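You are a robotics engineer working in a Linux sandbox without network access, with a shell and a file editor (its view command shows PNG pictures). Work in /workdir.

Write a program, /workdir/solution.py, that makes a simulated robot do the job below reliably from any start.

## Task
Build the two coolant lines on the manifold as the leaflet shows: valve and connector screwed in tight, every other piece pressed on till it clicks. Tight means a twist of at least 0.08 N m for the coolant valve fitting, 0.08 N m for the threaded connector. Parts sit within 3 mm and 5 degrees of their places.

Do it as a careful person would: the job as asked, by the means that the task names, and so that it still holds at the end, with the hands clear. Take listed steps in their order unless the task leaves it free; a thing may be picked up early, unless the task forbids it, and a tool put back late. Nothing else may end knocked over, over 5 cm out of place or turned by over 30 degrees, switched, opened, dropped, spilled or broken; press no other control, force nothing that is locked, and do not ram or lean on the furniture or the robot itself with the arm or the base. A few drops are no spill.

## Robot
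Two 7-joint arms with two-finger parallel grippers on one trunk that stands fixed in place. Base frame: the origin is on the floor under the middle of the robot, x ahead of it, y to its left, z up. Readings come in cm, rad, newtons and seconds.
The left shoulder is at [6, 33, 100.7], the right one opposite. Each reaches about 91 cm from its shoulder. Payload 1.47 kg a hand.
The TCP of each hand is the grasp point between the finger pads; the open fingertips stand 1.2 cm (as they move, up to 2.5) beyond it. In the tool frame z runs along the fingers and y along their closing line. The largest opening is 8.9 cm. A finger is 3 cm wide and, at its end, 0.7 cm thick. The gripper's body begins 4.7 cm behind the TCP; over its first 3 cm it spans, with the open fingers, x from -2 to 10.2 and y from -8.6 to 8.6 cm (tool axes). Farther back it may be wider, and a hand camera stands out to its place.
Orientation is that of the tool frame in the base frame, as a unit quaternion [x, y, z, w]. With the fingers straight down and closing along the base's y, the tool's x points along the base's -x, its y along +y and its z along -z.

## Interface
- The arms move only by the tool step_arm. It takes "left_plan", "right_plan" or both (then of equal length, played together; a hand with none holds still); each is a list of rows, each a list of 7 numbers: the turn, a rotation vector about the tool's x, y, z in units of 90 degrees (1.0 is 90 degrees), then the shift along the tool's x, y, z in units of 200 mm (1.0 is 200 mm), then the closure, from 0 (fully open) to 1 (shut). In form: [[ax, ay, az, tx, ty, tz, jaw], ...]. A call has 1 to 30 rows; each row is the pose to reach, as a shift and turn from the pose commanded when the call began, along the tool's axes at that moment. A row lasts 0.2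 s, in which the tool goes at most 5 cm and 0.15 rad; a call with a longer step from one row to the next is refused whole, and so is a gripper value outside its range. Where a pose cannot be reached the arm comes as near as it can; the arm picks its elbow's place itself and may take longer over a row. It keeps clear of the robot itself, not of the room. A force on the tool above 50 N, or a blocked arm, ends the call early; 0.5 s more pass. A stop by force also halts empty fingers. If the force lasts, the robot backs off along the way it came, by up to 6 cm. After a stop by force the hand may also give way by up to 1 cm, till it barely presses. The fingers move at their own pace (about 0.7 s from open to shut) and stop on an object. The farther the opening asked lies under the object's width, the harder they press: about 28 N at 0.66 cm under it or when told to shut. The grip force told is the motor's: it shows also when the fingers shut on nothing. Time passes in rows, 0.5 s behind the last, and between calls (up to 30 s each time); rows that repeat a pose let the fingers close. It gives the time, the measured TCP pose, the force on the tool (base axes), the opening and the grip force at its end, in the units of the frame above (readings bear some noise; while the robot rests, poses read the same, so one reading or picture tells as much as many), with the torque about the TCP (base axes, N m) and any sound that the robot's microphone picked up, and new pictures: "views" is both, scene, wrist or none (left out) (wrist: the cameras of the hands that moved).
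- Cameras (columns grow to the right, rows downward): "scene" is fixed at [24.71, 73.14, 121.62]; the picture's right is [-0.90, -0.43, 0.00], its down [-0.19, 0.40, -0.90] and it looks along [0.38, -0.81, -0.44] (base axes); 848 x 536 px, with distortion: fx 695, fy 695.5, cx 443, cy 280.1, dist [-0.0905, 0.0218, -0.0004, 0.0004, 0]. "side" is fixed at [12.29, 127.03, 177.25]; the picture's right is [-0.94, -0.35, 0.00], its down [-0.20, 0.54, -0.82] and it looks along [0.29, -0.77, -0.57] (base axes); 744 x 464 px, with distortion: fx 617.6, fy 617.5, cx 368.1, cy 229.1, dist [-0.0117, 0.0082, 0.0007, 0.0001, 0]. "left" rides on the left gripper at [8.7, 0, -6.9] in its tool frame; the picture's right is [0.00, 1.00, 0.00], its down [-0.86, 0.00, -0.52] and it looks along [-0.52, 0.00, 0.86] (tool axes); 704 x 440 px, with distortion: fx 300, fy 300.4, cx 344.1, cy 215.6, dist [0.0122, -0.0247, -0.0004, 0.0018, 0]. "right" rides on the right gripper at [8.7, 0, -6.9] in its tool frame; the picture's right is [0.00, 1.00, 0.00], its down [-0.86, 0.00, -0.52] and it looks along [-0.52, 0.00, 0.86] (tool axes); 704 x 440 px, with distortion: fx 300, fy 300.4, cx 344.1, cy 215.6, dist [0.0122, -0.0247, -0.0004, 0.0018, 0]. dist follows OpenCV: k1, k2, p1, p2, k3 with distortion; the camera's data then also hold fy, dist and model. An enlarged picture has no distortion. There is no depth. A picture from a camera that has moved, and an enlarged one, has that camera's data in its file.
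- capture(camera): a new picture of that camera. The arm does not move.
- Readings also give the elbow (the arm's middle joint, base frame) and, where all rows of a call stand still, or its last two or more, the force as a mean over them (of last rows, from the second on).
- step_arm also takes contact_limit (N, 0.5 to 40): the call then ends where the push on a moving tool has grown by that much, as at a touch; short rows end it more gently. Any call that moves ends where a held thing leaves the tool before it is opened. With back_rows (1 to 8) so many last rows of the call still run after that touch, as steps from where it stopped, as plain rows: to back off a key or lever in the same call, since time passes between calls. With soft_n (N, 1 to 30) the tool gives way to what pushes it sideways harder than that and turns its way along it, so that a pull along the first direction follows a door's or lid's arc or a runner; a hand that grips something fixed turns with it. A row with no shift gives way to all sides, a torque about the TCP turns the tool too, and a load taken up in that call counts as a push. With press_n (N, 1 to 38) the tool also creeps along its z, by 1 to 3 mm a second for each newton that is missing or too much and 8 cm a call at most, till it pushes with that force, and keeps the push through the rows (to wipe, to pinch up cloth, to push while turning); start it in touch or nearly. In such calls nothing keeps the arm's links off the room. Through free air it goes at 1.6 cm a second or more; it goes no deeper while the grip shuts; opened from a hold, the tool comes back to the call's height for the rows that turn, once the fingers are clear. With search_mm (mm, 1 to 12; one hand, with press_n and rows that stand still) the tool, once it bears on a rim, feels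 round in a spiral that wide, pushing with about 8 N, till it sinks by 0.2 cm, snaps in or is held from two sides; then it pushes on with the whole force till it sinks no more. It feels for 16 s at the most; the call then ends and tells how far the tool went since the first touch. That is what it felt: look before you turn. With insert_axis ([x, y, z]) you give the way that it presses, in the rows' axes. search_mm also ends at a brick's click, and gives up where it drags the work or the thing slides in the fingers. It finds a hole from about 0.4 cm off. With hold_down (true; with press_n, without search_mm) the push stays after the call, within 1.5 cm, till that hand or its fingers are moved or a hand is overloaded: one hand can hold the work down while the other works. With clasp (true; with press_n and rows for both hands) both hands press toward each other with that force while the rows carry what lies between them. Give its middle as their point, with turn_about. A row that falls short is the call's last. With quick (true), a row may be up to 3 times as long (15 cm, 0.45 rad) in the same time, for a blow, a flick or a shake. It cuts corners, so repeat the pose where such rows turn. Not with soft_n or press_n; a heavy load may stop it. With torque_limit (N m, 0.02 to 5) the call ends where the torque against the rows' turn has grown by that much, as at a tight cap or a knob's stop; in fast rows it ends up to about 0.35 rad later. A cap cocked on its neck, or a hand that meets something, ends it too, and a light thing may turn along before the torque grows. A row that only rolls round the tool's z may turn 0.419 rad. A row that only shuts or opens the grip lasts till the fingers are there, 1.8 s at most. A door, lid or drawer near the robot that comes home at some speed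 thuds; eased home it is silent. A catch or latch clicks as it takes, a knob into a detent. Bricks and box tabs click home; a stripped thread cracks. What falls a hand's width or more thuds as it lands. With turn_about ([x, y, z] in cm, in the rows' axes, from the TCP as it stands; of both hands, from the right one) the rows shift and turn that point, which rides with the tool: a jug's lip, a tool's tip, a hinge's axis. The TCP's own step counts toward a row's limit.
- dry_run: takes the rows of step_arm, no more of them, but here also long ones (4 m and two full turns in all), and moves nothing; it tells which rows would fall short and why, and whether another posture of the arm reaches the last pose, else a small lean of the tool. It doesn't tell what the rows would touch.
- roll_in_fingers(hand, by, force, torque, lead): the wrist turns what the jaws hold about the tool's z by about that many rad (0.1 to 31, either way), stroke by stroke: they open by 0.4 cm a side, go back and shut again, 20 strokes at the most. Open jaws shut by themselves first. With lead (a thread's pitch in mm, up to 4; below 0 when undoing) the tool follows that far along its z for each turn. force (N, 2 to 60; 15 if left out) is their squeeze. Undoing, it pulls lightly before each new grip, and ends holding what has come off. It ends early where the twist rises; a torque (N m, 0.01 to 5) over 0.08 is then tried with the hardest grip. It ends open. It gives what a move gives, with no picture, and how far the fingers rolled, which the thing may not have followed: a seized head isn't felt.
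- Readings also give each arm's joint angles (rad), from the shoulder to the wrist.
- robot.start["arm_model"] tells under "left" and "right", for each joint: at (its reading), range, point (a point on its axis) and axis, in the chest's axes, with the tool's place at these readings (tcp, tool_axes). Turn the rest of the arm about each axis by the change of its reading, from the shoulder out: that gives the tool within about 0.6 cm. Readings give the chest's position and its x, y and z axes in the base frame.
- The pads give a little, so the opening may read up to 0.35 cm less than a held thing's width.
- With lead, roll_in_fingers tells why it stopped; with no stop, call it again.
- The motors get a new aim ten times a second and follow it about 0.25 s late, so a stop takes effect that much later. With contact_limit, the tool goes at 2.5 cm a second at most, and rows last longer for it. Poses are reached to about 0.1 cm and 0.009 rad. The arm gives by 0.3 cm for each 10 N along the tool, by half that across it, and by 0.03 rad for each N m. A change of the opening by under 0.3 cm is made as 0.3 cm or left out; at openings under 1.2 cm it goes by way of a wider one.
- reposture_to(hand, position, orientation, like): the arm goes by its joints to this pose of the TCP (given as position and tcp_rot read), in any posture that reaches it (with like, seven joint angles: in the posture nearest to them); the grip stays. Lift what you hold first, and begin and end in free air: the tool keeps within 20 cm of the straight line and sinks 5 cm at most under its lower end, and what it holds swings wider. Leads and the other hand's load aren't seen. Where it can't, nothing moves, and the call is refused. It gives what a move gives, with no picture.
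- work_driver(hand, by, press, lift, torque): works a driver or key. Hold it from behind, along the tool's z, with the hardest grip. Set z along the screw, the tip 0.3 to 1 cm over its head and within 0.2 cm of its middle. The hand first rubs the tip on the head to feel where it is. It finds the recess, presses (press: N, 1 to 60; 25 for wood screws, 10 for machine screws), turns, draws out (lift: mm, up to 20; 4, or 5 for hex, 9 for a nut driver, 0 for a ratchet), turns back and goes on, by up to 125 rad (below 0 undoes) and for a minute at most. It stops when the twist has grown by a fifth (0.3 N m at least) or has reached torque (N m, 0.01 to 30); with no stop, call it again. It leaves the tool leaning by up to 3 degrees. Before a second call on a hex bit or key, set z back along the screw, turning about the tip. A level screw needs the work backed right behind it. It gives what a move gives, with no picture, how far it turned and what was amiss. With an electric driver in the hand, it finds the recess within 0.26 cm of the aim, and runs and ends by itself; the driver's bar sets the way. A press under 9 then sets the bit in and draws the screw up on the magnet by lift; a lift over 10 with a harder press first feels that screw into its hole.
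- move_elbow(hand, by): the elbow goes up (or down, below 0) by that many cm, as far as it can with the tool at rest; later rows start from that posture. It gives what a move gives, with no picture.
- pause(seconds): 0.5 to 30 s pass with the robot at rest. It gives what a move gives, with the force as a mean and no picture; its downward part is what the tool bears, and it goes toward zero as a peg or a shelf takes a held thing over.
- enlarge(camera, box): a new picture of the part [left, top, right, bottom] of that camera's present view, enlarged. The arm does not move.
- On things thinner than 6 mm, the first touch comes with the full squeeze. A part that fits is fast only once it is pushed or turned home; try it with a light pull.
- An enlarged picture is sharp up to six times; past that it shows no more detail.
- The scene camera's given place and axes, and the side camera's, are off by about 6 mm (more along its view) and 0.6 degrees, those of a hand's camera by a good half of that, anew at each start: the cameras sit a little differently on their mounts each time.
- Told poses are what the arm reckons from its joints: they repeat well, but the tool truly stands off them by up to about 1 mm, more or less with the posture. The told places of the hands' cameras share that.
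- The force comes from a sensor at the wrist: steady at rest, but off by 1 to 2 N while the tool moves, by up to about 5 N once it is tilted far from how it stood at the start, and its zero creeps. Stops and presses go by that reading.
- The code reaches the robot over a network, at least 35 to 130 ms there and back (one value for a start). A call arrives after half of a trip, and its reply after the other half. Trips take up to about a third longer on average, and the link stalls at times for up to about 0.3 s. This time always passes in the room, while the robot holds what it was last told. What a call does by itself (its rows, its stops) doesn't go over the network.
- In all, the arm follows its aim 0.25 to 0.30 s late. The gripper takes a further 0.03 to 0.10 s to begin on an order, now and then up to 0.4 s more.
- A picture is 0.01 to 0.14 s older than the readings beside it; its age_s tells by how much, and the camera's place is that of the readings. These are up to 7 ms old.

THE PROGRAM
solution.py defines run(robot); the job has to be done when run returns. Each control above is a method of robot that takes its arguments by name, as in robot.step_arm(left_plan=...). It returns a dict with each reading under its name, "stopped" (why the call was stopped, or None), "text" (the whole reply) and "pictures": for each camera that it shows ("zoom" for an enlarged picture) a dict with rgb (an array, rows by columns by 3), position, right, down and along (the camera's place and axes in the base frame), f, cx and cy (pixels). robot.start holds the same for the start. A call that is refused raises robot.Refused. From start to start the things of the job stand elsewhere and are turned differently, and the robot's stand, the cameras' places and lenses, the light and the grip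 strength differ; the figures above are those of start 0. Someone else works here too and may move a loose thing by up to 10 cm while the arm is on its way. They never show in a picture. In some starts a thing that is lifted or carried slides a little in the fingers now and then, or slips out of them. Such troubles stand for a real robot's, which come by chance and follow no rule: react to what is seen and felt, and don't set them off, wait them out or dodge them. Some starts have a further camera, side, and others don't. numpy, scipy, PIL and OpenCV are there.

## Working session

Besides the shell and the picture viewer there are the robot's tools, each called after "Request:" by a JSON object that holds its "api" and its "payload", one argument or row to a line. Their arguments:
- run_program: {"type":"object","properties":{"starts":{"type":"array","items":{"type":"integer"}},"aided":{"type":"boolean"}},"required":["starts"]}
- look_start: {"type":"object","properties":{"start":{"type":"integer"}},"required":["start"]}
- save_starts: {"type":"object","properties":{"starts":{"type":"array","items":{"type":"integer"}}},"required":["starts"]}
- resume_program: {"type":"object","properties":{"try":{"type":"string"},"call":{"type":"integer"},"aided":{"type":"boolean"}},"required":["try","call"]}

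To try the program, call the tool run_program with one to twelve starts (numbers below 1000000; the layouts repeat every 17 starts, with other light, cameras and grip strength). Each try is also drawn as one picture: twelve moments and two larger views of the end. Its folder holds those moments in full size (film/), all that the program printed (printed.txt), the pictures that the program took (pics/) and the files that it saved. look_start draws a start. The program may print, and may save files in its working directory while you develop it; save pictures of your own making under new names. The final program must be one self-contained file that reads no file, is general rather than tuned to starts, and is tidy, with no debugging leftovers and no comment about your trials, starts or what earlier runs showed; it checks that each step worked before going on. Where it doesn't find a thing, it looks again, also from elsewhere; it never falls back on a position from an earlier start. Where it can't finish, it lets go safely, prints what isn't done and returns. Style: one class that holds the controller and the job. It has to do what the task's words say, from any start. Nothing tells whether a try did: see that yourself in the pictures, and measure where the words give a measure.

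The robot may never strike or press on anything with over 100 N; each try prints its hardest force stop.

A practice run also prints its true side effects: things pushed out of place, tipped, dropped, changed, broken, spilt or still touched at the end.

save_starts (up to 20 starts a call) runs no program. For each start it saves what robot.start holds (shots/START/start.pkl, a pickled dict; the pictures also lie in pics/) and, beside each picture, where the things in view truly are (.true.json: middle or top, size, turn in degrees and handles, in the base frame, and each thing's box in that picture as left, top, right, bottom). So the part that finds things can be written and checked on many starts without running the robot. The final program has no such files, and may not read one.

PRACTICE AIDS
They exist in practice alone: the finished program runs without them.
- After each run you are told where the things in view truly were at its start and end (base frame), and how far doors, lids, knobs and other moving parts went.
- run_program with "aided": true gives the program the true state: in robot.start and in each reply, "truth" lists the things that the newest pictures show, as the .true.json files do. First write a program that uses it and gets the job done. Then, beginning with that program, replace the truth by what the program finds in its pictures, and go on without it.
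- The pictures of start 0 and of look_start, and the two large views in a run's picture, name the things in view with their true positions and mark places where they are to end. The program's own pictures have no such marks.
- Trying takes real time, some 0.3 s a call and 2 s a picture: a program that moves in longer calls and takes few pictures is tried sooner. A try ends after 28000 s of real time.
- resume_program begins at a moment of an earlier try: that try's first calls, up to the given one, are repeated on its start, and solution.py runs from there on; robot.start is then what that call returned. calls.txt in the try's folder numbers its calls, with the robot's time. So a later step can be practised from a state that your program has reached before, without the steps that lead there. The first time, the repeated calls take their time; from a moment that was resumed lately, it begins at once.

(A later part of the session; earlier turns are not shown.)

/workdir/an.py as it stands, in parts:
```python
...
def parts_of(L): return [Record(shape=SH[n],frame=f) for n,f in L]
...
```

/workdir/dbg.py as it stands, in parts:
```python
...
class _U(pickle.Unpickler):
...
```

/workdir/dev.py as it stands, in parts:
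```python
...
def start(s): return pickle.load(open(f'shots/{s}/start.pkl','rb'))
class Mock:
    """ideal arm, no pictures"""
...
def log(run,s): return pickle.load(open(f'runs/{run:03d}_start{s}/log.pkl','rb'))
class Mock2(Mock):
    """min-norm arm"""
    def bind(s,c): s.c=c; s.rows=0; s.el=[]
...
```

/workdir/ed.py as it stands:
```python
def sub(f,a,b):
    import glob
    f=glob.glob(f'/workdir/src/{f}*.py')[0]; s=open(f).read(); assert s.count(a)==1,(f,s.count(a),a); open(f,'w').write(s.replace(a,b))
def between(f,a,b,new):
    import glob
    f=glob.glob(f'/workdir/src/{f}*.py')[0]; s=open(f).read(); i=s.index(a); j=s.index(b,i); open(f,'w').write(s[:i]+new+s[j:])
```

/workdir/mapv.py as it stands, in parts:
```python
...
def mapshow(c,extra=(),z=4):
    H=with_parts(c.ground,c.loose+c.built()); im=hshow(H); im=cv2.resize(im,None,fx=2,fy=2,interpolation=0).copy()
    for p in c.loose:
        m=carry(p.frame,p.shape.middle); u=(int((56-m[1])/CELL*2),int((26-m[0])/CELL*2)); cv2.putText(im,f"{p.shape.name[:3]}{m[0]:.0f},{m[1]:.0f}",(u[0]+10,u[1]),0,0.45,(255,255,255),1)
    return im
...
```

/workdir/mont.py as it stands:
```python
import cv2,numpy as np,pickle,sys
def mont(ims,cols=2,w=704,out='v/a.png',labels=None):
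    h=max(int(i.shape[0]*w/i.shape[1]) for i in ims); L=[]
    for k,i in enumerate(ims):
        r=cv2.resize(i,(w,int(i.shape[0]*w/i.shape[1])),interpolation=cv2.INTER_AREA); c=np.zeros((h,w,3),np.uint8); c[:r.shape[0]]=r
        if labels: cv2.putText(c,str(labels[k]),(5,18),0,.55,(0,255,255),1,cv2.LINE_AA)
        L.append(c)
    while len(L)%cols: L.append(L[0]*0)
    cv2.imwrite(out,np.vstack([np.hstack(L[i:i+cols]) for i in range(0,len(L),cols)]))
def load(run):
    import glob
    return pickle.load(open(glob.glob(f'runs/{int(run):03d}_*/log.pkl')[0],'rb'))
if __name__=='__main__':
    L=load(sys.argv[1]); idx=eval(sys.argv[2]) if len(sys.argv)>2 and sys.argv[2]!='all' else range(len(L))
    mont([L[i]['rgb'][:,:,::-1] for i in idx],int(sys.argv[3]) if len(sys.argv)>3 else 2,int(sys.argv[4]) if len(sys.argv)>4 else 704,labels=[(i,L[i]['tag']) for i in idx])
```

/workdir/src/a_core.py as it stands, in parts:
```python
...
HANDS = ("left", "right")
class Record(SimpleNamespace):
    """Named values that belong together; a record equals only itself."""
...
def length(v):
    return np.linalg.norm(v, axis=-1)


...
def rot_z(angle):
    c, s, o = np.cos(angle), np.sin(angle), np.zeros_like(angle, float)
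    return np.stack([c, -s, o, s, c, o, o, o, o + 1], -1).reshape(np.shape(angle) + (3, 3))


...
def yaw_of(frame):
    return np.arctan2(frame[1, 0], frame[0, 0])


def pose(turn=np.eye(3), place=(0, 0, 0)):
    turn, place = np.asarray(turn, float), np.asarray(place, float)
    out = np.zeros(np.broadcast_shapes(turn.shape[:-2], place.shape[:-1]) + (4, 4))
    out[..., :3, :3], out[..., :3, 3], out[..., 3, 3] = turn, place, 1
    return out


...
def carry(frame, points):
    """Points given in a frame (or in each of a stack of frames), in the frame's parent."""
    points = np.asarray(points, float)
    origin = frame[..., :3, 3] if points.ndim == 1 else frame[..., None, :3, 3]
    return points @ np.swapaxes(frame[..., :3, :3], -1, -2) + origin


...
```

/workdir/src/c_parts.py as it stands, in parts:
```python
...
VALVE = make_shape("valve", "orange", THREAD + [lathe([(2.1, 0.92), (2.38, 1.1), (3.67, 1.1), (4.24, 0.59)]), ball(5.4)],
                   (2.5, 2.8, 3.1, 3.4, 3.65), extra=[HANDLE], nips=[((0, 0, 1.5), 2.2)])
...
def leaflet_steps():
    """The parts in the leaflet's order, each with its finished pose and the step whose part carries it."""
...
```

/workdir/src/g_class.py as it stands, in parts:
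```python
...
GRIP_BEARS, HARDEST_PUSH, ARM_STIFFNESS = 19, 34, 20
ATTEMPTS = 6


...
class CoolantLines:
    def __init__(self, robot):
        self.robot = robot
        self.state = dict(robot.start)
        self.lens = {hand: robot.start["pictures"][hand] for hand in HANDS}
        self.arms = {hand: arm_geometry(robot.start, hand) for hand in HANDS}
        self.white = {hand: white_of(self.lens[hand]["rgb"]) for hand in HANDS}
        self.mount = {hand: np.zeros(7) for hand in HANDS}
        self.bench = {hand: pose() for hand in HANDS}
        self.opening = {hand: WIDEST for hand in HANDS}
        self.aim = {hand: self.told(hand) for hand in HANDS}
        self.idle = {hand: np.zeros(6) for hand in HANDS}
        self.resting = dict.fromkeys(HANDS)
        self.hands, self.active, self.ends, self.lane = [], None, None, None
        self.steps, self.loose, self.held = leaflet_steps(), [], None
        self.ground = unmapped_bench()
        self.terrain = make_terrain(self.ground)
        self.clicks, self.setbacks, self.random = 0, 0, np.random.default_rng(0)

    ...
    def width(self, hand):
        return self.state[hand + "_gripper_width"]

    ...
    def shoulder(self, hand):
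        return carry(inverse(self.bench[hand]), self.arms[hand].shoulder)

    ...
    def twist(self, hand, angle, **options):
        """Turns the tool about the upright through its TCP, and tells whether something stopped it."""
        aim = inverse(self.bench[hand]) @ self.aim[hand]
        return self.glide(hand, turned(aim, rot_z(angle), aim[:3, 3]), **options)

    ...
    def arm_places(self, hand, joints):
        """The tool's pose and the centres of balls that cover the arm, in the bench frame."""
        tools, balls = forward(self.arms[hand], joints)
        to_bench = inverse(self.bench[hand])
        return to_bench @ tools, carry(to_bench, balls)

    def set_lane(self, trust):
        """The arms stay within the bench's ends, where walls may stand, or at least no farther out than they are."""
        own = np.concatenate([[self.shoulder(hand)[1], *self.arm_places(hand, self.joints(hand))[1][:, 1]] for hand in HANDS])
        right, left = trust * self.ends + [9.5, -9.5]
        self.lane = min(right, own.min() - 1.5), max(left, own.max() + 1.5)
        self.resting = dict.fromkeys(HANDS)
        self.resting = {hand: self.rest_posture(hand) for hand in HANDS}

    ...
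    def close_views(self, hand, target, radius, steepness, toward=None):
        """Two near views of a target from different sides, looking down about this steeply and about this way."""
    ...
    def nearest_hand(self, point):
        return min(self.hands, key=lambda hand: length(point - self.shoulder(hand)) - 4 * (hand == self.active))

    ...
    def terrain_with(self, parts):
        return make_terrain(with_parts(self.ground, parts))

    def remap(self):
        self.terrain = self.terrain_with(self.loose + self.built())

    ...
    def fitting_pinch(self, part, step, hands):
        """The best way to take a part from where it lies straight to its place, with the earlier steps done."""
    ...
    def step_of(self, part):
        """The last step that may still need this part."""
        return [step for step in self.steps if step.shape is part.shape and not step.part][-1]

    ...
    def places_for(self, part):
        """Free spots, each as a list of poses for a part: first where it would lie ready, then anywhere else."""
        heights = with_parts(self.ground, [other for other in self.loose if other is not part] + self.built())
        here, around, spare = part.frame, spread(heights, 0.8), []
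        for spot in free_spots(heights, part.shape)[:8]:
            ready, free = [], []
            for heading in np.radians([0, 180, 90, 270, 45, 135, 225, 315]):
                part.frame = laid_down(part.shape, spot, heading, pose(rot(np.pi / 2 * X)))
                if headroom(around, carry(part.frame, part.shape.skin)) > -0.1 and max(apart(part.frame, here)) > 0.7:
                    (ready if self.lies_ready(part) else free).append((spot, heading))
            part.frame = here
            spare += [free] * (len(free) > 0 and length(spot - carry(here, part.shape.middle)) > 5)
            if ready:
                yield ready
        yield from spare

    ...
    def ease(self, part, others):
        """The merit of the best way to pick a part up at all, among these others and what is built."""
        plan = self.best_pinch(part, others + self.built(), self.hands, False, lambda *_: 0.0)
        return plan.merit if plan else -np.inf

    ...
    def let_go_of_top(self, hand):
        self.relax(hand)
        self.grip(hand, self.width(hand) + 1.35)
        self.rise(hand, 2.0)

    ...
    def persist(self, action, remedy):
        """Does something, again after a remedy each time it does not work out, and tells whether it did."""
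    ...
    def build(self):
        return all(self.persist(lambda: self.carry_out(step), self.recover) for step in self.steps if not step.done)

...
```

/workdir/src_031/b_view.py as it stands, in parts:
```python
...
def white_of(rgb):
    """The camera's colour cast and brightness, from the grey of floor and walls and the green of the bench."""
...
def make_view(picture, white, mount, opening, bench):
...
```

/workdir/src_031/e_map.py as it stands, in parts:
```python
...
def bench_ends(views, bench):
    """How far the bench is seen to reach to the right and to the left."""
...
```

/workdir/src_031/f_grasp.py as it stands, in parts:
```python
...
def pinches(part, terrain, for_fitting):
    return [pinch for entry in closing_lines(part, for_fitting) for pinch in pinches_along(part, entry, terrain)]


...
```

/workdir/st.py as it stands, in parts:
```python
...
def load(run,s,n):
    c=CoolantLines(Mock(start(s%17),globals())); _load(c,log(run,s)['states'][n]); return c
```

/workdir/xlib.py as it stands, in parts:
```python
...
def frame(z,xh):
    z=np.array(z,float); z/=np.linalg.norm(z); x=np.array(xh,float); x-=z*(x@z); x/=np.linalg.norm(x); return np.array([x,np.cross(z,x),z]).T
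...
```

```bash
cd /workdir && cat dbg.py st.py an.py mk.sh rs.sh sh.sh ed.py mapv.py e11.py
```

```text
# ---- development harness
import pickle,time,traceback
STOP=None; TRIES=6; RESUME=None; EXP=None
import io,zlib
_SH={x.name:x for x in(VALVE,CONNECTOR,SHORT_HOSE,LONG_HOSE,BRANCH,ROUND_NOZZLE,FLAT_NOZZLE)}
_KEYS=('white','mount','bench','opening','aim','hands','active','ends','lane','resting','steps','loose','held','ground','clicks','state','idle')
class _P(pickle.Pickler):
    def persistent_id(s,o):
        if o is Record: return 'Record'
        return o.name if isinstance(o,Record) and hasattr(o,'skin') else None
class _U(pickle.Unpickler):
    def persistent_load(s,n): return Record if n=='Record' else _SH[n]
def _save(s):
    d={k:getattr(s,k) for k in _KEYS}; d['state']={k:v for k,v in d['state'].items() if k not in('pictures','text')}
    b=io.BytesIO(); _P(b).dump(d); return zlib.compress(b.getvalue(),1)
def _load(s,b):
    for k,v in _U(io.BytesIO(zlib.decompress(b))).load().items(): setattr(s,k,v)
    s.remap()

def _wrap(s,name,show=None):
    f=getattr(s,name)
    def g(*a,**k):
        t=time.process_time(); d=' '.join(x.shape.name if hasattr(x,'shape') and hasattr(x.shape,'name') else x for x in a if isinstance(x,str) or isinstance(x,Record))
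        name=='lies_ready' or s.LOG(f"> {name} {d}"); s.tag.append(name)
        if name not in('close_views','lies_ready'): s.STATES[s.N[0]]=_save(s)
        try: r=f(*a,**k)
        finally: s.tag.pop()
        if show: s.LOG(f"< {name} {d} {show(r)} cpu{time.process_time()-t:.1f}")
        return r
    setattr(s,name,g)
def run(robot):
    np.set_printoptions(precision=2,suppress=True,linewidth=200)
    if RESUME: robot.start['pictures']={h:robot.capture(camera=h)['pictures'][h] for h in HANDS}
    s=CoolantLines(robot); pics=[]; lines=[]; s.tag=['top']; N=[0]; snaps=[]
    s.STATES={}; s.N=N
    s.LOG=lambda m: lines.append(f"[{N[0]}] {m}")
    raw=s.call
    def call(c,**k):
        N[0]+=1
        try: r=raw(c,**k)
        except Setback:
            s.LOG(f"refused {c} {k} from {s.joints(k.get('hand','left'))}"); raise
        h=k.get('hand') or k.get('camera') or ('left' if 'left_plan' in k else 'right')
        if c=='enlarge':
            p=dict(r['pictures']['zoom']); p['rgb']=cv2.imencode('.jpg',p['rgb'][:,:,::-1],[1,97,cv2.IMWRITE_JPEG_SAMPLING_FACTOR,0x111111])[1]
            p.update(hand=h,tag='/'.join(s.tag[1:]),w=s.width(h),bench=s.bench[h],mount=s.mount[h],white=s.white[h],n=N[0],tool=s.tool(h),truth=r.get('truth'),
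                     parts=[(q.shape.name,q.frame.copy()) for q in s.loose+s.built()],held=s.held and (s.held.part.shape.name,s.held.pose.copy())); pics.append(p)
        elif c!='reposture_to' or r['stopped']:
            ex=[l for l in r['text'].splitlines() if not l.startswith(('left','right','clock','chest'))]
            s.LOG(f"   {c[:4]} {h[0]} { {a:b for a,b in k.items() if a in('contact_limit','press_n','search_mm','torque_limit')} or ''} p{s.tool(h)[:3,3]} F{np.array(r[h+'_ft_force'])@s.bench[h][:3,:3]} Tz{r[h+'_ft_torque'][2]} w{s.width(h)} g{r[h+'_gripper_force']} {' '.join(ex).replace('the force on the tool changed by as much as was asked','TOUCH').split('; the commanded pose')[0][:230]} {' '.join(l for l in ex if 'heard' in l)}")
        return r
    s.call=call
    rr=s.rows
    def rows(h,steps,**o):
        r=rr(h,steps,**o); e=inverse(s.bench[h])@s.aim[h]; lines[-1]+=f" aim-p{(e-s.tool(h))[:3,3]} n{len(steps)} q{s.joints(h)}"; return r
    s.rows=rows
    ga=s.go_along
    def go_along(h,way):
        k=len(lines); ok=ga(h,way); lines[k:]=[f"[{N[0]}]    go {h[0]} n{len(way)} {'' if ok else 'STRAYED'} p{s.tool(h)[:3,3]} q{s.joints(h)} dq{abs(s.joints(h)-way[-1]).max():.2f}"]; return ok
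    s.go_along=go_along
    be=s.bring_elbow
    def bring_elbow(h,J):
        k=len(lines); z=s.state[h+'_elbow'][2]; p=s.tool(h); be(h,J)
        if len(lines)>k: lines[k:]=[f"[{N[0]}]    elbow {s.state[h+'_elbow'][2]-z:.1f} moved{length((p-s.tool(h))[:3,3]):.2f} q{s.joints(h)} dq{abs(s.joints(h)-J).max():.2f}"]
    s.bring_elbow=bring_elbow
    P=lambda p: p and f"{p.hand} merit{p.merit:.2f} val{p.value:.2f} w{p.width:.2f} d{p.depth:.2f} z{p.tool[:3,2]} axis{p.held[:3,2]} foot{p.held[:3,3]}"
    for n in('move_aside','uncover','turn_valve_on','take','lay_down','set_on','screw_in','tighten','turn_in_port','press_on','recover','close_views','carry_out'): _wrap(s,n)
    _wrap(s,'calibrate_hand',lambda r:[(h,s.bench[h][:3,3]) for h in s.hands])
    def sv(r): snaps.append((s.ground,[(q.shape.name,q.frame.copy()) for q in s.loose],dict(s.bench),s.lane,list(s.hands))); return [(q.shape.name[:3],round(q.score,2)) for q in s.loose]
    _wrap(s,'survey',sv); _wrap(s,'lies_ready')
    _wrap(s,'check_hold',lambda r:f"axis{s.held.pose[:3,2]} x{s.held.pose[:3,0]} foot{s.held.pose[:3,3]}")
    _wrap(s,'examine',lambda r:{k:round(float(v),3) for k,v in vars(r).items()})
    for n in('fitting_pinch','moving_pinch'):
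        def mk(f,n=n):
            def g(*a):
                r=f(*a)
                if s.tag[-1]!='lies_ready': s.LOG(f"  {n} {P(r)}")
                return r
            return g
        setattr(s,n,mk(getattr(s,n)))
    import builtins
    globals()['print']=lambda *a:(s.LOG('!! '+' '.join(map(str,a))),builtins.print(f'[{N[0]}]',*a))
    globals()['ATTEMPTS']=TRIES
    if STOP is not None:
        class Halt(BaseException): pass
        f=s.carry_out
        def co(step):
            if s.steps.index(step)>=STOP: raise Halt()
            f(step)
        s.carry_out=co
    try:
        if RESUME:
            import base64
            _load(s,base64.b64decode(RESUME[1])); N[0]=RESUME[0]
            if EXP: EXP(s,robot)
            else: s.build(); s.withdraw()
        else: s.run()
    except BaseException as e:
        if type(e).__name__!='Halt': builtins.print(traceback.format_exc()[-900:])
    builtins.print('calls',N[0],'clock',round(s.state['clock']),'cpu',round(time.process_time()))
    open('trace.txt','w').write('\n'.join(lines)); pickle.dump(dict(pics=pics,snaps=snaps,states=s.STATES),open('log.pkl','wb'))
from an import *
exec(open('dbg.py').read())
def load(run,s,n):
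    c=CoolantLines(Mock(start(s%17),globals())); _load(c,log(run,s)['states'][n]); return c
from dev import *
exec(src('src/[a-f]*.py')); exec(src('src/g*.py'))
ALLS=[VALVE,CONNECTOR,SHORT_HOSE,LONG_HOSE,BRANCH,ROUND_NOZZLE,ROUND_NOZZLE,FLAT_NOZZLE]; SH={s.name:s for s in ALLS}
def V(p):
    q=dict(p); q['rgb']=cv2.imdecode(p['rgb'],1)[:,:,::-1]; v=make_view(q,p['white'],p['mount'],p['w'],p['bench']); v.p=p; return v
def parts_of(L): return [Record(shape=SH[n],frame=f) for n,f in L]
def hshow(H):
    im=cv2.applyColorMap((np.sqrt(np.clip(H,0,12)/12)*255).astype(np.uint8),cv2.COLORMAP_TURBO); im[H<0]=0
    return im[70:280][::-1,::-1]
def draw(v,parts=None):
    im=np.clip(v.rgb*1.6,0,255).astype(np.uint8)[:,:,::-1].copy()
    if parts is None:
        parts=parts_of(v.p['parts'])
        if v.p['held']: parts.append(Record(shape=SH[v.p['held'][0]],frame=v.p['tool']@v.p['held'][1]))
    for p in parts:
        for cc in cv2.findContours(covered(v,[p]),cv2.RETR_LIST,1)[0]: cv2.polylines(im,[cc],True,(255,255,255),1)
    return im
def show(run,s,idx,cols=3,w=500):
    P=log(run,s)['pics']; mont([draw(V(P[i])) for i in idx],cols,w,labels=[f"{i} c{P[i]['n']} {P[i]['tag'][-28:]}" for i in idx])
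def listing(run,s):
    print(' '.join(f"{i}:c{p['n']}:{p['tag'].split('/')[-1][:6]}" for i,p in enumerate(log(run,s)['pics']) if p['tag'] not in('survey','calibrate_hand')))
if __name__=='__main__':
    a=sys.argv
    if len(a)==3: listing(int(a[1]),int(a[2]))
    else: show(int(a[1]),int(a[2]),eval(a[3]),*map(int,a[4:]))
#!/bin/bash
cd /workdir; if [ "$1" = final ]; then cat src/*.py > solution.py; else (cat src/*.py dbg.py; echo "${1}") > solution.py; fi; python -c "import ast;ast.parse(open('solution.py').read())"
#!/bin/bash
# rs.sh RUN START CALL [expfile] [settings]
cd /workdir; R=$(python -c "
import pickle,base64
print('RESUME=(%d,%r)'%($3,base64.b64encode(pickle.load(open('runs/%03d_start$2/log.pkl'%$1,'rb'))['states'][$3])))")
(cat src/*.py dbg.py; echo "$R"; [ -n "$4" ] && cat $4; echo "${5}") > solution.py; python -c "import ast;ast.parse(open('solution.py').read())"
#!/bin/bash
# sh.sh RUN START FROM TO regex width : compact trace
/workdir/tr.sh $1 $2 $3 $4 "${5:-.}" 500 | sed 's/stopped in row [0-9]* ([a-z]* hand): //; s/np.float64//g; s/array//g; s/ cpu[0-9.]*//; s/ g2[78]\.[0-9]//; s/ g0\.[0-9]//; s/the force on the tool changed by as much as was asked/TOUCH/' | cut -c1-${6:-200}
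def sub(f,a,b):
    import glob
    f=glob.glob(f'/workdir/src/{f}*.py')[0]; s=open(f).read(); assert s.count(a)==1,(f,s.count(a),a); open(f,'w').write(s.replace(a,b))
def between(f,a,b,new):
    import glob
    f=glob.glob(f'/workdir/src/{f}*.py')[0]; s=open(f).read(); i=s.index(a); j=s.index(b,i); open(f,'w').write(s[:i]+new+s[j:])
from st import *
def mapshow(c,extra=(),z=4):
    H=with_parts(c.ground,c.loose+c.built()); im=hshow(H); im=cv2.resize(im,None,fx=2,fy=2,interpolation=0).copy()
    for p in c.loose:
        m=carry(p.frame,p.shape.middle); u=(int((56-m[1])/CELL*2),int((26-m[0])/CELL*2)); cv2.putText(im,f"{p.shape.name[:3]}{m[0]:.0f},{m[1]:.0f}",(u[0]+10,u[1]),0,0.45,(255,255,255),1)
    return im
if __name__=='__main__':
    c=load(*map(int,sys.argv[1:4])); cv2.imwrite('v/a.png',mapshow(c))
def EXP(s,robot):
    import builtins
    def yaw(tag,h='left'):
        tz=s.state[h+'_ft_torque'][2]
        r=robot.capture(camera=h); T=r['truth']
        v=[t for t in T if 'valve' in t['name']]
        tl=s.tool(h); builtins.print(tag,v and v[0]['yaw'],'tool %.1f'%np.degrees(np.arctan2(tl[1,0],tl[0,0])),'Tz',tz)
    st=s.steps[0]
    hand,_=s.pinch_ball(st,-1.7); yaw('pinched',hand)
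    s.twist(hand,-0.55); yaw('a',hand)
    for i in range(13):
        s.rows(hand,[[0,0,0.05,0,0,0]]); yaw(i,hand)
    s.let_go_of_ball(hand); yaw('end',hand)
```

```bash
cd /workdir && cat dev.py tr.sh tr.py; ls runs | tail -30; nproc
```

```text
import pickle,sys,time,glob,json,numpy as np
np.set_printoptions(precision=3,suppress=True,linewidth=160)
from tr import truth
from mont import mont
def src(pat='src/*.py'): return ''.join(open(f).read() for f in sorted(glob.glob(pat)))
def start(s): return pickle.load(open(f'shots/{s}/start.pkl','rb'))
class Mock:
    """ideal arm, no pictures"""
    def __init__(s,st,G): s.start=st; s.G=G; s.arms={h:G['arm_geometry'](st,h) for h in('left','right')}; s.n=0
    def reposture_to(s,hand,position,orientation,like):
        s.n+=1; return {'stopped':None,hand+'_position':position,hand+'_tcp_rot':orientation,hand+'_joint angles':like}
    def step_arm(s,**k): return {'stopped':None}
    def enlarge(s,camera,box): return {'pictures':{'zoom':s.start['pictures'][camera]}}
    Refused=RuntimeError
def log(run,s): return pickle.load(open(f'runs/{run:03d}_start{s}/log.pkl','rb'))
class Mock2(Mock):
    """min-norm arm"""
    def bind(s,c): s.c=c; s.rows=0; s.el=[]
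    def reply(s,h,q):
        G=s.G; T=G['forward'](s.arms[h],q)[0]
        return {'stopped':None,'text':'',h+'_position':T[:3,3],h+'_tcp_rot':G['Rotation'].from_matrix(T[:3,:3]).as_quat(),h+'_joint angles':q}
    def step_arm(s,**k):
        G=s.G; h='left' if 'left_plan' in k else 'right'; R=np.array(k[h+'_plan']); s.rows+=len(R); s.n+=1
        T=s.c.aim[h]@G['pose'](G['rot'](R[:,:3]*np.pi/2),R[:,3:6]*20); A=np.concatenate([s.c.aim[h][None],T]); d,a=G['apart'](A[:-1],A[1:]); assert d.max()<5 and a.max()<0.15 and len(R)<=30,(d.max(),a.max())
        return s.reply(h,_follow(G,s.arms[h],s.c.joints(h),np.concatenate([T,T[-1:]]))[-1])
    def move_elbow(s,hand,by):
        G=s.G; arm=s.arms[hand]; q=s.c.joints(hand); T=G['forward'](arm,q)[0]; z=lambda q:G['forward'](arm,q)[1][...,0,2]; goal=z(q)+by; s.el.append(round(by,1))
        for _ in range(100):
            g=(z(q+1e-4*np.eye(7))-z(q)); n=_follow(G,arm,q+0.05*np.sign(by)*g/np.linalg.norm(g),[T])[-1]-q
            p=_follow(G,arm,q+0.03*n/np.linalg.norm(n),[T])[-1]
            if (z(p)-z(q))*by<=0 or (goal-z(q))*by<=0: break
            q=p
        return s.reply(hand,q)
def _follow(G,arm,q,T):
    for t in T: q=G['steer'](arm,q[None],t[None],4)[0]
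    return [q]
#!/bin/bash
# tr.sh run start from to [filter]
awk -F'[][]' -v a=$3 -v b=$4 '$2>=a && $2<=b' /workdir/runs/$(printf %03d $1)_start$2/trace.txt | grep -v 'w8.8\|> close_views\|> check_hold' | sed "s/'contact_limit': /cl/; s/    step/ s/; s/  */ /g; s/\[ /[/g; s/ \]/]/g" | grep -E "${5:-.}" | cut -c1-${6:-200}
import json,glob
def truth(s):
    out=[]
    for f in sorted(glob.glob(f'shots/{s}/pics/*.true.json')):
        for t in json.load(open(f))['things']:
            t={k:v for k,v in t.items() if k!='box'}
            if t not in out: out.append(t)
    return out
if __name__=='__main__':
  for s in range(17):
    print('==',s)
    for t in sorted(truth(s),key=lambda t:t['name']):
        if s==0 or any(k in t['name'] for k in ('hose','nozzle','valve','conn','branch','manif')):
            print('  ',t['name'][:14].ljust(14),t['centre'],t['yaw'],t['tilt'],t['foot_top_z'] if s<2 else '', {k:v for k,v in t.items() if k not in('name','centre','yaw','tilt','foot_top_z','size')} or '', t['size'] if s==0 else '')
032_start4
033_start4
034_start4
035_start4
036_start4
037_start2
037_start4
038_start2
039_start0
039_start1
039_start2
040_start2
041_start2
042_start2
043_start0
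043_start1
043_start3
043_start5
043_start6
043_start7
043_start8
043_start9
044_start10
044_start11
044_start12
044_start13
044_start14
044_start15
044_start16
044_start8
2
```

```bash
cd /workdir && cat > sim.py <<'EOF'
"""offline whole-job simulation: planning and routing only"""
import an
from st import *
import traceback
RUNS={**{s:43 for s in(0,1,3,5,6,7,9)},**{s:44 for s in(8,10,11,12,13,14,15,16)},2:39,4:37}
def surveyed(s):
    L=log(RUNS[s],s); tr=open(f'runs/{RUNS[s]:03d}_start{s}/trace.txt').read().splitlines()
    n=[int(l[1:l.index(']')]) for l in tr if '> survey' in l][0]
    c=CoolantLines(Mock(start(s),globals()))
    for k,v in _U(io.BytesIO(zlib.decompress(L['states'][n]))).load().items(): setattr(c,k,v)
    g,loose,bench,lane,hands=L['snaps'][0]
    c.ground,c.loose,c.bench,c.hands=g,parts_of(loose),bench,hands
    c.steps=leaflet_steps()
    if not hasattr(c,'resting') or c.resting is None: c.resting=dict.fromkeys(HANDS)
    c.remap(); c.set_lane(1.0)
    return c
from st import _U
def simulate(s,verbose=False,mod=None):
    c=surveyed(s); c.robot=M=Mock2(start(s),globals()); M.bind(c); out=[]; ymin=[0.0]; worst=[9.0]
    if mod: mod(c)
    step_arm=M.step_arm
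    def sa(**k):
        r=step_arm(**k); h='left' if 'left_plan' in k else 'right'
        ymin[0]=min(ymin[0],c.arm_places(h,r[h+'_joint angles'])[1][:,1].min()); return r
    M.step_arm=sa
    M.roll_in_fingers=lambda **k:{'stopped':None,'text':''}
    c.look_at=lambda *a:None; c.inspect=lambda *a:None; c.check_hold=lambda:None; an.coverage=lambda *a:1.0
    want=[2.0]
    def grip(h,o):
        c.opening[h]=o; c.state[h+'_gripper_width']=o if o>0 else want[0]
    c.grip=grip
    bp=c.best_pinch
    def best_pinch(*a):
        p=bp(*a)
        if p: want[0]=p.width
        return p
    c.best_pinch=best_pinch
    pt=c.pinch_top
    def pinch_top(step,twist=0.0,by_body=False):
        want[0]=2.15 if by_body else 1.45; return pt(step,twist,by_body)
    c.pinch_top=pinch_top
    po=c.press_on
    def press_on(step): want[0]=0.0; po(step)
    c.press_on=press_on
    c.push=lambda h,f:f>25
    c.relax=lambda h:None
    def tighten(step):
        h=c.pinch_top(step,-1.9)[0]; c.twist(h,-1.7); c.let_go_of_top(h)
        step.part.frame=step.frame@pose(rot_z(0.1)); return True
    c.tighten=tighten
    def examine(step):
        middle, facing = carry(step.frame, step.shape.middle), step.part.frame[:3, 1] if step.shape is VALVE else None
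        c.close_views(c.nearest_hand(middle), middle, step.shape.radius + 2.5, 0.55, facing)
        tw=yaw_of(step.frame[:3,:3].T@step.part.frame[:3,:3]); hi=0.0 if step.done else 0.4
        step.part.frame=step.frame@pose(rot_z(tw),hi*Z); c.remap()
        return Record(twist=tw,high=hi)
    c.examine=examine
    c.survey=lambda *a:None
    def note(name,fmt):
        f=getattr(c,name)
        def g(*a):
            t=time.process_time(); r=f(*a); m=fmt(a,r)
            if m: out.append(m); verbose and print(m,f'{time.process_time()-t:.0f}s',flush=True)
            return r
        setattr(c,name,g)
    note('lay_down',lambda a,r:'mv:'+c.loose[-1].shape.name[:3])
    note('carry_out',lambda a,r:a[0].shape.name[:3].upper())
    def pr(*a): out.append('!'+a[0].replace('Setback: ','')); verbose and print(*a,flush=True)
    an.print=pr; an.ATTEMPTS=3
    t=time.process_time()
    try: ok=c.build(); c.persist(c.withdraw,c.clear_hand)
    except Exception: ok=False; out.append(traceback.format_exc()[-500:])
    return f"{s:2d} {'OK ' if ok else 'BAD'} rows{M.rows} cpu{time.process_time()-t:.0f} y{ymin[0]:.1f} lane{c.lane[0]:.1f} "+' '.join(out),c
def one(s): return simulate(s)[0]
if __name__=='__main__':
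    S=eval(sys.argv[1])
    if isinstance(S,int): print(simulate(S,True)[0])
    else:
        from multiprocessing import Pool
        for r in Pool(2).imap(one,S): print(r,flush=True)
EOF
python - <<'EOF'
from ed import *
sub('g',"trust * self.ends + [9.5, -9.5]","trust * self.ends + [WALL_GAP, -WALL_GAP]")
sub('g',"ATTEMPTS = 6\n","WALL_GAP = 12.5\nATTEMPTS = 6\n")
EOF
export OMP_NUM_THREADS=1 OPENBLAS_NUM_THREADS=1; time timeout 560 python sim.py 2
```

```text
VAL 6s
CON 4s
mv:fla 0s
SHO 5s
 2 BAD rows1329 cpu16 y-35.7 lane-35.1 VAL CON mv:fla SHO ine 879, in <genexpr>
  File "<string>", line 861, in persist
  File "<string>", line 879, in <lambda>
  File "/workdir/sim.py", line 62, in g
    t=time.process_time(); r=f(*a); m=fmt(a,r)
                             ~^^^^
  File "<string>", line 828, in carry_out
  File "<string>", line 673, in fetch
  File "<string>", line 673, in <genexpr>
  File "<string>", line 642, in move_aside
  File "<string>", line 528, in places_for
TypeError: can't multiply sequence by non-int of type 'numpy.bool'

real	0m17.373s
user	0m17.089s
sys	0m0.164s
```

```bash
cd /workdir && python - <<'EOF'
from ed import *
sub('g',"""            spare += [free] * (len(free) > 0 and length(spot - carry(here, part.shape.middle)) > 5)
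""","""            if free and length(spot - carry(here, part.shape.middle)) > 5:
                spare.append(free)
""")
EOF
export OMP_NUM_THREADS=1 OPENBLAS_NUM_THREADS=1; time timeout 570 python sim.py 'range(17)'
```

```text
 0 OK  rows2888 cpu42 y-40.6 lane-39.8 VAL mv:con CON SHO mv:bra BRA ROU mv:rou ROU LON FLA
 1 OK  rows3169 cpu71 y-42.7 lane-43.0 mv:sho mv:fla VAL CON SHO mv:bra mv:bra BRA mv:rou ROU mv:rou ROU LON FLA
 2 OK  rows2968 cpu38 y-35.7 lane-35.1 VAL CON mv:fla SHO mv:bra BRA ROU ROU LON !the flat nozzle is not held in a way that fits. mv:fla FLA
 3 OK  rows2872 cpu33 y-31.3 lane-39.5 mv:val VAL CON SHO BRA ROU ROU LON FLA
 4 BAD rows1847 cpu173 y-31.7 lane-30.8 mv:bra mv:val VAL mv:con CON SHO BRA !no clear way for the arm. !no clear way for the arm. !no clear way for the arm. !no clear way for the arm. !no clear way for the arm. !no clear way for the arm.
 5 BAD rows2777 cpu67 y-37.8 lane-38.5 VAL mv:con CON SHO mv:bra BRA ROU mv:fla mv:fla mv:fla mv:fla mv:fla mv:fla !the fingers cannot get at the round nozzle. mv:fla mv:fla mv:fla !the fingers cannot get at the round nozzle. !the fingers cannot get at the round nozzle.
 6 BAD rows1690 cpu21 y-31.5 lane-32.5 VAL !the arm does not take the posture. mv:con CON SHO mv:fla !the fingers cannot get at the branch. !the fingers cannot get at the branch. !the fingers cannot get at the branch.
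 7 OK  rows3196 cpu125 y-31.6 lane-30.8 VAL mv:con CON mv:sho SHO mv:bra BRA ROU mv:rou ROU LON FLA !no clear way for the arm. !no clear way for the arm. !no clear way for the arm.
 8 BAD rows1970 cpu29 y-31.1 lane-39.5 mv:val VAL CON SHO BRA mv:fla ROU !the fingers cannot get at the round nozzle. !the fingers cannot get at the round nozzle. !the fingers cannot get at the round nozzle.
 9 BAD rows692 cpu7 y-31.4 lane-31.9 VAL !no place to lay the connector down. !no place to lay the connector down. !no place to lay the connector down. !no place to lay the connector down. !no place to lay the connector down. !no place to lay the connector down.
10 BAD rows1423 cpu23 y-38.5 lane-44.0 VAL mv:con CON SHO !the fingers cannot get at the branch. !the fingers cannot get at the branch. !the fingers cannot get at the branch.
11 OK  rows2822 cpu45 y-36.5 lane-40.2 VAL mv:con CON SHO BRA ROU mv:rou ROU LON mv:fla FLA
12 BAD rows1167 cpu21 y-35.2 lane-40.5 mv:val VAL CON !the arm cannot get above the place. !the arm cannot get above the place. !the arm cannot get above the place.
13 OK  rows3334 cpu54 y-39.9 lane-40.5 mv:val VAL mv:con CON SHO mv:rou mv:bra BRA ROU mv:rou ROU LON FLA
14 OK  rows3133 cpu52 y-40.8 lane-39.9 VAL mv:bra mv:con CON mv:rou SHO BRA ROU mv:rou ROU LON mv:fla FLA
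15 BAD rows2161 cpu41 y-40.5 lane-43.2 mv:val VAL CON SHO mv:rou BRA ROU mv:fla !the fingers cannot get at the round nozzle. !the fingers cannot get at the round nozzle. !the fingers cannot get at the round nozzle.
16 OK  rows3153 cpu57 y-40.5 lane-40.5 VAL mv:con CON mv:sho SHO mv:rou BRA ROU mv:rou ROU LON mv:fla FLA
real	7m53.271s
user	15m1.431s
sys	0m1.047s
```

```bash
cd /workdir && cat > t23.py <<'EOF'
from sim import *
from mapv import mapshow
S=eval(sys.argv[1]); ims=[]
for s in S:
    c=surveyed(s); im=mapshow(c)[:, 160:-160]; ims.append(im)
    q0={h:np.array(start(s)[h+'_joint angles']) for h in HANDS}
    print(s,'ends',c.ends,'lane',np.array(c.lane),'sh',c.shoulder('right'),'start min y',c.arm_places('right',q0['right'])[1][:,1].min().round(1))
mont(ims,2,800,labels=[str(s) for s in S])
EOF
python t23.py '[5,6,8,10,15,4]'
```

```text
5 ends [-51.  71.] lane [-38.5  58.5] sh [-61.093 -27.928  28.743] start min y -36.5
6 ends [-45.  75.] lane [-32.5  62.5] sh [-34.541 -29.181  28.76 ] start min y -26.2
8 ends [-52.  76.] lane [-39.5  63.5] sh [-55.814 -28.35   28.86 ] start min y -40.3
10 ends [-54.  77.] lane [-43.972  64.5  ] sh [-60.878 -38.324  28.75 ] start min y -42.4
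15 ends [-53.  75.] lane [-43.167  62.5  ] sh [-60.956 -38.142  28.756] start min y -37.8
4 ends [-43.  75.] lane [-30.754  62.5  ] sh [-34.461 -29.254  28.727] start min y -26.6
```

View /workdir/v/a.png

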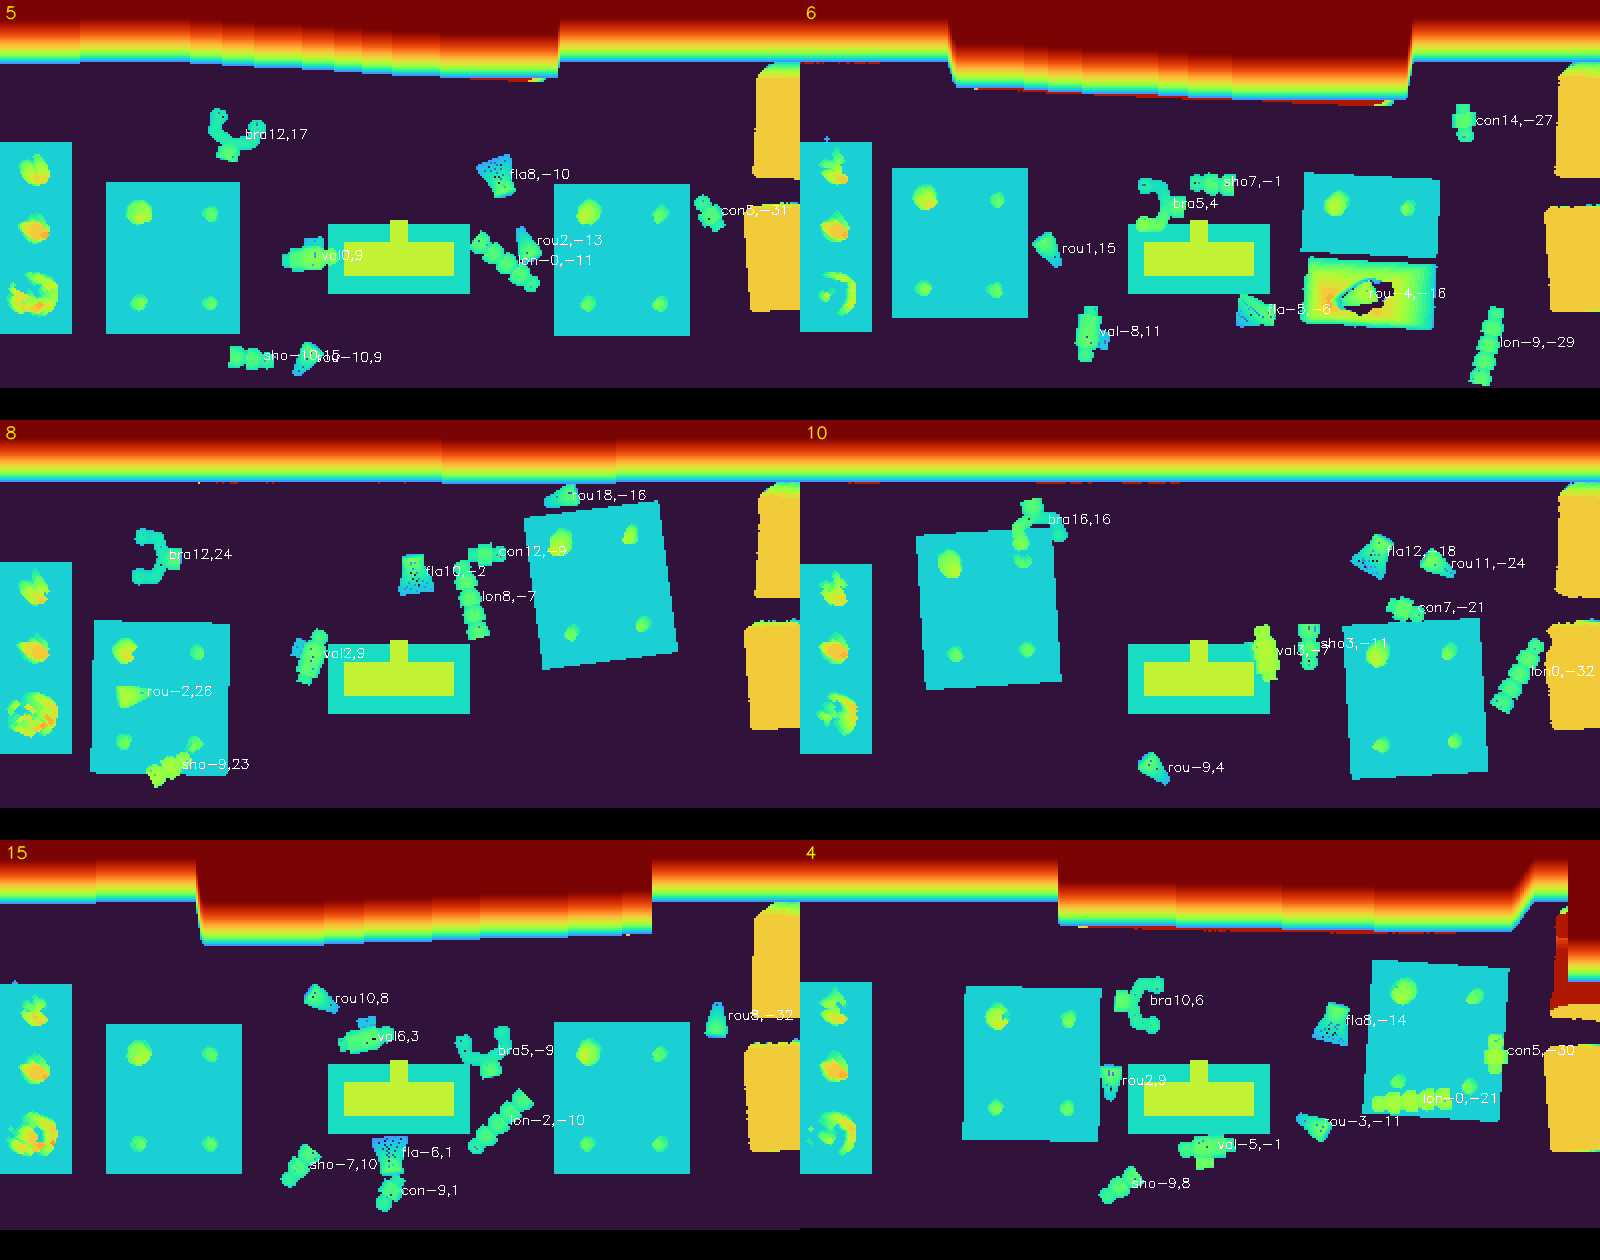

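```bash
cd /workdir && python - <<'EOF'
from ed import *
between('g','''        """The arms stay within the bench's ends''',"        self.resting = dict.fromkeys(HANDS)\n        self.resting = {hand: self.rest_posture",'''        """The arms stay within the bench's ends, where walls may stand, or at least no farther out than the shoulders."""
        right, left = trust * self.ends + [WALL_GAP, -WALL_GAP]
        self.lane = min(right, self.shoulder("right")[1] - 1.5), max(left, self.shoulder("left")[1] + 1.5)
''')
sub('g',"WALL_GAP = 12.5","WALL_GAP = 12.8")
EOF
cat > t24.py <<'EOF'
from sim import *
for s in eval(sys.argv[1]):
    c=surveyed(s); print('==',s,np.array(c.lane), c.resting['right'], c.arm_places('right',c.resting['right'])[1][:,1].min().round(1))
    for p in c.loose:
        oth=[o for o in c.loose if o is not p]; T=c.terrain_with(oth); T0=c.terrain_with([])
        m=carry(p.frame,p.shape.middle)
        a=pinches(p,T,False); b=pinches(p,T0,False)
        e=c.ease(p,oth); f=c.fitting_pinch(p,c.step_of(p),c.hands)
        print(f"  {p.shape.name:13s} {m.round(1)} n{len(a)} max{max([x.merit for x in a],default=-9):.2f} alone{max([x.merit for x in b],default=-9):.2f} ease{e:.2f} fit{f.merit if f else -9:.2f}")
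EOF
export OMP_NUM_THREADS=1 OPENBLAS_NUM_THREADS=1; (python t24.py '[5,6,8]' > /tmp/a.txt & python t24.py '[10,15,4]' > /tmp/b.txt; wait); cat /tmp/a.txt /tmp/b.txt
```

```text
== 5 [-38.2  58.2] [-0.    -0.405  0.     2.2    0.     1.346  1.5  ] -28.1
  branch        [12.1 16.6  1. ] n64 max2.44 alone2.44 ease2.02 fit-9.00
  flat nozzle   [  8.2 -10.    0.8] n63 max2.44 alone2.44 ease2.25 fit1.21
  valve         [0.1 8.9 1.4] n107 max2.56 alone2.56 ease2.56 fit1.87
  round nozzle  [-10.2   9.4   0.8] n278 max2.69 alone2.69 ease2.69 fit2.13
  round nozzle  [  1.5 -12.7   0.8] n0 max-9.00 alone2.01 ease-inf fit-9.00
  connector     [  4.6 -31.    1.1] n3 max0.75 alone0.75 ease0.57 fit-9.00
  long hose     [ -0.4 -10.7   1.1] n26 max1.57 alone3.17 ease1.45 fit3.05
  short hose    [-10.   14.7   1. ] n360 max2.69 alone2.69 ease2.69 fit2.69
== 6 [-32.2  62.2] [-2.423 -1.701  0.628  2.008  1.206  2.469 -0.6  ] -9.5
  branch        [5.3 3.8 1.2] n0 max-9.00 alone-9.00 ease-inf fit-9.00
  flat nozzle   [-5.4 -5.7  1. ] n101 max2.36 alone2.36 ease2.29 fit-9.00
  valve         [-7.5 11.1  1.1] n332 max2.87 alone2.87 ease2.87 fit2.87
  round nozzle  [ -3.8 -15.9   1.9] n0 max-9.00 alone-9.00 ease-inf fit-9.00
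  round nozzle  [ 0.7 14.9  0.8] n47 max1.68 alone1.68 ease1.68 fit-9.00
  connector     [ 13.6 -26.5   1.2] n144 max2.85 alone2.85 ease2.69 fit2.45
  long hose     [ -8.7 -28.9   1.2] n965 max3.17 alone3.17 ease3.15 fit3.15
  short hose    [ 7.5 -1.3  1.1] n201 max3.17 alone3.17 ease3.16 fit3.16
== 8 [-39.2  63.2] [-0.    -0.405  0.     2.203  0.     1.343  1.5  ] -28.4
  branch        [12.1 24.2  0.9] n101 max2.44 alone2.44 ease2.44 fit2.12
  valve         [2.2 8.6 1.2] n114 max2.42 alone2.42 ease2.42 fit-9.00
  round nozzle  [-1.6 26.4  1.8] n273 max2.69 alone2.69 ease2.68 fit1.82
  flat nozzle   [10.4 -1.6  1. ] n123 max2.44 alone2.44 ease2.41 fit-9.00
  round nozzle  [ 18.1 -16.2   0.9] n0 max-9.00 alone-9.00 ease-inf fit-9.00
  connector     [12.4 -8.9  1. ] n51 max2.33 alone2.85 ease2.33 fit1.63
  long hose     [ 8.  -7.1  1.1] n380 max3.17 alone3.17 ease3.17 fit3.17
  short hose    [-8.9 22.9  2.1] n628 max3.17 alone3.17 ease3.16 fit3.16
== 10 [-41.2  64.2] [ 0.016 -0.395  0.101  2.19   0.04   1.345  1.6  ] -37.9
  branch        [15.6 16.3  1.2] n0 max-9.00 alone-9.00 ease-inf fit-9.00
  flat nozzle   [ 12.4 -17.6   1. ] n158 max2.43 alone2.43 ease2.33 fit1.70
  valve         [ 2.6 -6.7  2.2] n85 max2.44 alone2.44 ease2.43 fit1.30
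  round nozzle  [-9.2  4.3  0.8] n317 max2.69 alone2.69 ease2.68 fit2.22
  round nozzle  [ 11.3 -24.    1. ] n309 max2.69 alone2.69 ease2.67 fit2.36
  connector     [  6.8 -20.7   1.2] n88 max1.73 alone1.73 ease1.57 fit-9.00
  long hose     [  0.4 -32.    1.1] n27 max2.28 alone2.28 ease2.28 fit1.79
  short hose    [  3.2 -11.    1.2] n560 max3.16 alone3.17 ease3.12 fit3.16
== 15 [-40.2  62.2] [ 0.016 -0.395  0.101  2.19   0.04   1.345  1.6  ] -37.7
  branch        [ 4.5 -8.8  0.9] n61 max2.26 alone2.26 ease1.97 fit1.64
  round nozzle  [  8.  -31.8   0.7] n0 max-9.00 alone-9.00 ease-inf fit-9.00
  valve         [6.  3.3 1.1] n50 max2.43 alone2.43 ease2.42 fit-9.00
  round nozzle  [9.7 7.6 0.7] n90 max2.69 alone2.69 ease2.63 fit-9.00
  flat nozzle   [-5.6  0.8  0.8] n20 max0.93 alone2.41 ease0.93 fit-9.00
  connector     [-9.4  0.9  1. ] n57 max2.33 alone2.85 ease2.33 fit1.56
  long hose     [ -2.5 -10.    1. ] n356 max3.17 alone3.17 ease3.15 fit-9.00
  short hose    [-6.8 10.   1. ] n490 max3.17 alone3.17 ease3.16 fit3.16
== 4 [-30.754  62.2  ] [-2.423 -1.7    0.628  2.007  1.206  2.469  0.1  ] -9.5
  branch        [9.6 6.1 1.1] n28 max2.44 alone2.44 ease2.42 fit-9.00
  flat nozzle   [  7.5 -13.5   0.9] n119 max2.38 alone2.38 ease2.38 fit1.60
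  round nozzle  [ -2.6 -11.3   0.9] n341 max2.69 alone2.69 ease2.67 fit-9.00
  round nozzle  [1.5 8.8 1. ] n0 max-9.00 alone-9.00 ease-inf fit-9.00
  valve         [-4.8 -0.8  1.2] n59 max1.99 alone1.99 ease1.99 fit-9.00
  connector     [  4.5 -29.6   2. ] n140 max2.85 alone2.85 ease2.85 fit-9.00
  long hose     [ -0.2 -21.2   2.1] n428 max3.17 alone3.17 ease3.15 fit3.15
  short hose    [-8.8  7.9  1.1] n647 max3.17 alone3.17 ease3.15 fit3.16
```

```bash
cd /workdir && cat > t25.py <<'EOF'
from sim import *
ims=[]
for s in range(17):
    st=start(s); c=surveyed(s); b=c.bench['right']; out=[]
    for cam in ('scene','side','left','right'):
        if cam in st['pictures']:
            p=st['pictures'][cam]; v=make_view(p,white_of(p['rgb']),np.zeros(7),8.9,pose()); 
            if cam in('scene','side'): v.open[:]=True
            try: out.append((cam,bench_ends([v],b)))
            except ValueError: pass
    print(s,c.ends,out)
    if s in(4,6): ims+=[st['pictures']['scene']['rgb'][:,:,::-1],st['pictures']['right']['rgb'][:,:,::-1]]
mont(ims,2,700)
EOF
python t25.py
```

```text
0 [-52.  76.] [('scene', array([-52.,  41.])), ('side', array([-55.,  69.])), ('left', array([-36.,  75.])), ('right', array([-52.,  42.]))]
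1 [-54.  75.] [('scene', array([-53.,  29.])), ('side', array([-52.,  76.])), ('left', array([-38.,  74.])), ('right', array([-53.,  46.]))]
2 [-38.  73.] [('scene', array([-54.,  42.])), ('side', array([-53.,  32.])), ('left', array([-30.,  74.])), ('right', array([-53.,  61.]))]
3 [-52.  74.] [('scene', array([-51.,  60.])), ('side', array([-53.,  32.])), ('left', array([-36.,  75.])), ('right', array([-52.,  59.]))]
4 [-43.  75.] [('scene', array([-54.,  53.])), ('side', array([-54.,  30.])), ('left', array([-16.,  74.])), ('right', array([-44.,  46.]))]
5 [-51.  71.] [('scene', array([-54.,  63.])), ('side', array([-37.,  70.])), ('left', array([-36.,  74.])), ('right', array([-53.,  53.]))]
6 [-45.  75.] [('scene', array([-56.,  44.])), ('side', array([-55.,  33.])), ('left', array([-14.,  75.])), ('right', array([-53.,  65.]))]
7 [-35.  75.] [('scene', array([-54.,  48.])), ('side', array([-37.,  63.])), ('left', array([-15.,  75.])), ('right', array([-35.,  65.]))]
8 [-52.  76.] [('scene', array([-55.,  74.])), ('side', array([-53.,  33.])), ('left', array([-14.,  75.])), ('right', array([-53.,  37.]))]
9 [-44.  73.] [('scene', array([-52.,  33.])), ('side', array([-51.,  78.])), ('left', array([-9., 73.])), ('right', array([-34.,  60.]))]
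10 [-54.  77.] [('scene', array([-53.,  34.])), ('side', array([-48.,  76.])), ('left', array([-47.,  74.])), ('right', array([-53.,  43.]))]
11 [-52.  74.] [('scene', array([-37.,  50.])), ('side', array([-52.,  32.])), ('left', array([-36.,  74.])), ('right', array([-52.,  50.]))]
12 [-53.  75.] [('scene', array([-40.,  75.])), ('side', array([-53.,  40.])), ('left', array([-25.,  75.])), ('right', array([-52.,  48.]))]
13 [-53.  74.] [('scene', array([-51.,  58.])), ('side', array([-55.,  41.])), ('left', array([-35.,  74.])), ('right', array([-54.,  50.]))]
14 [-39.  75.] [('scene', array([-53.,  52.])), ('side', array([-54.,  42.])), ('left', array([-33.,  74.])), ('right', array([-53.,  52.]))]
15 [-53.  75.] [('scene', array([-59.,  37.])), ('side', array([-52.,  19.])), ('left', array([-36.,  73.])), ('right', array([-53.,  52.]))]
16 [-53.  77.] [('scene', array([-50.,  56.])), ('side', array([-54.,  30.])), ('left', array([-45.,  76.])), ('right', array([-52.,  37.]))]
```

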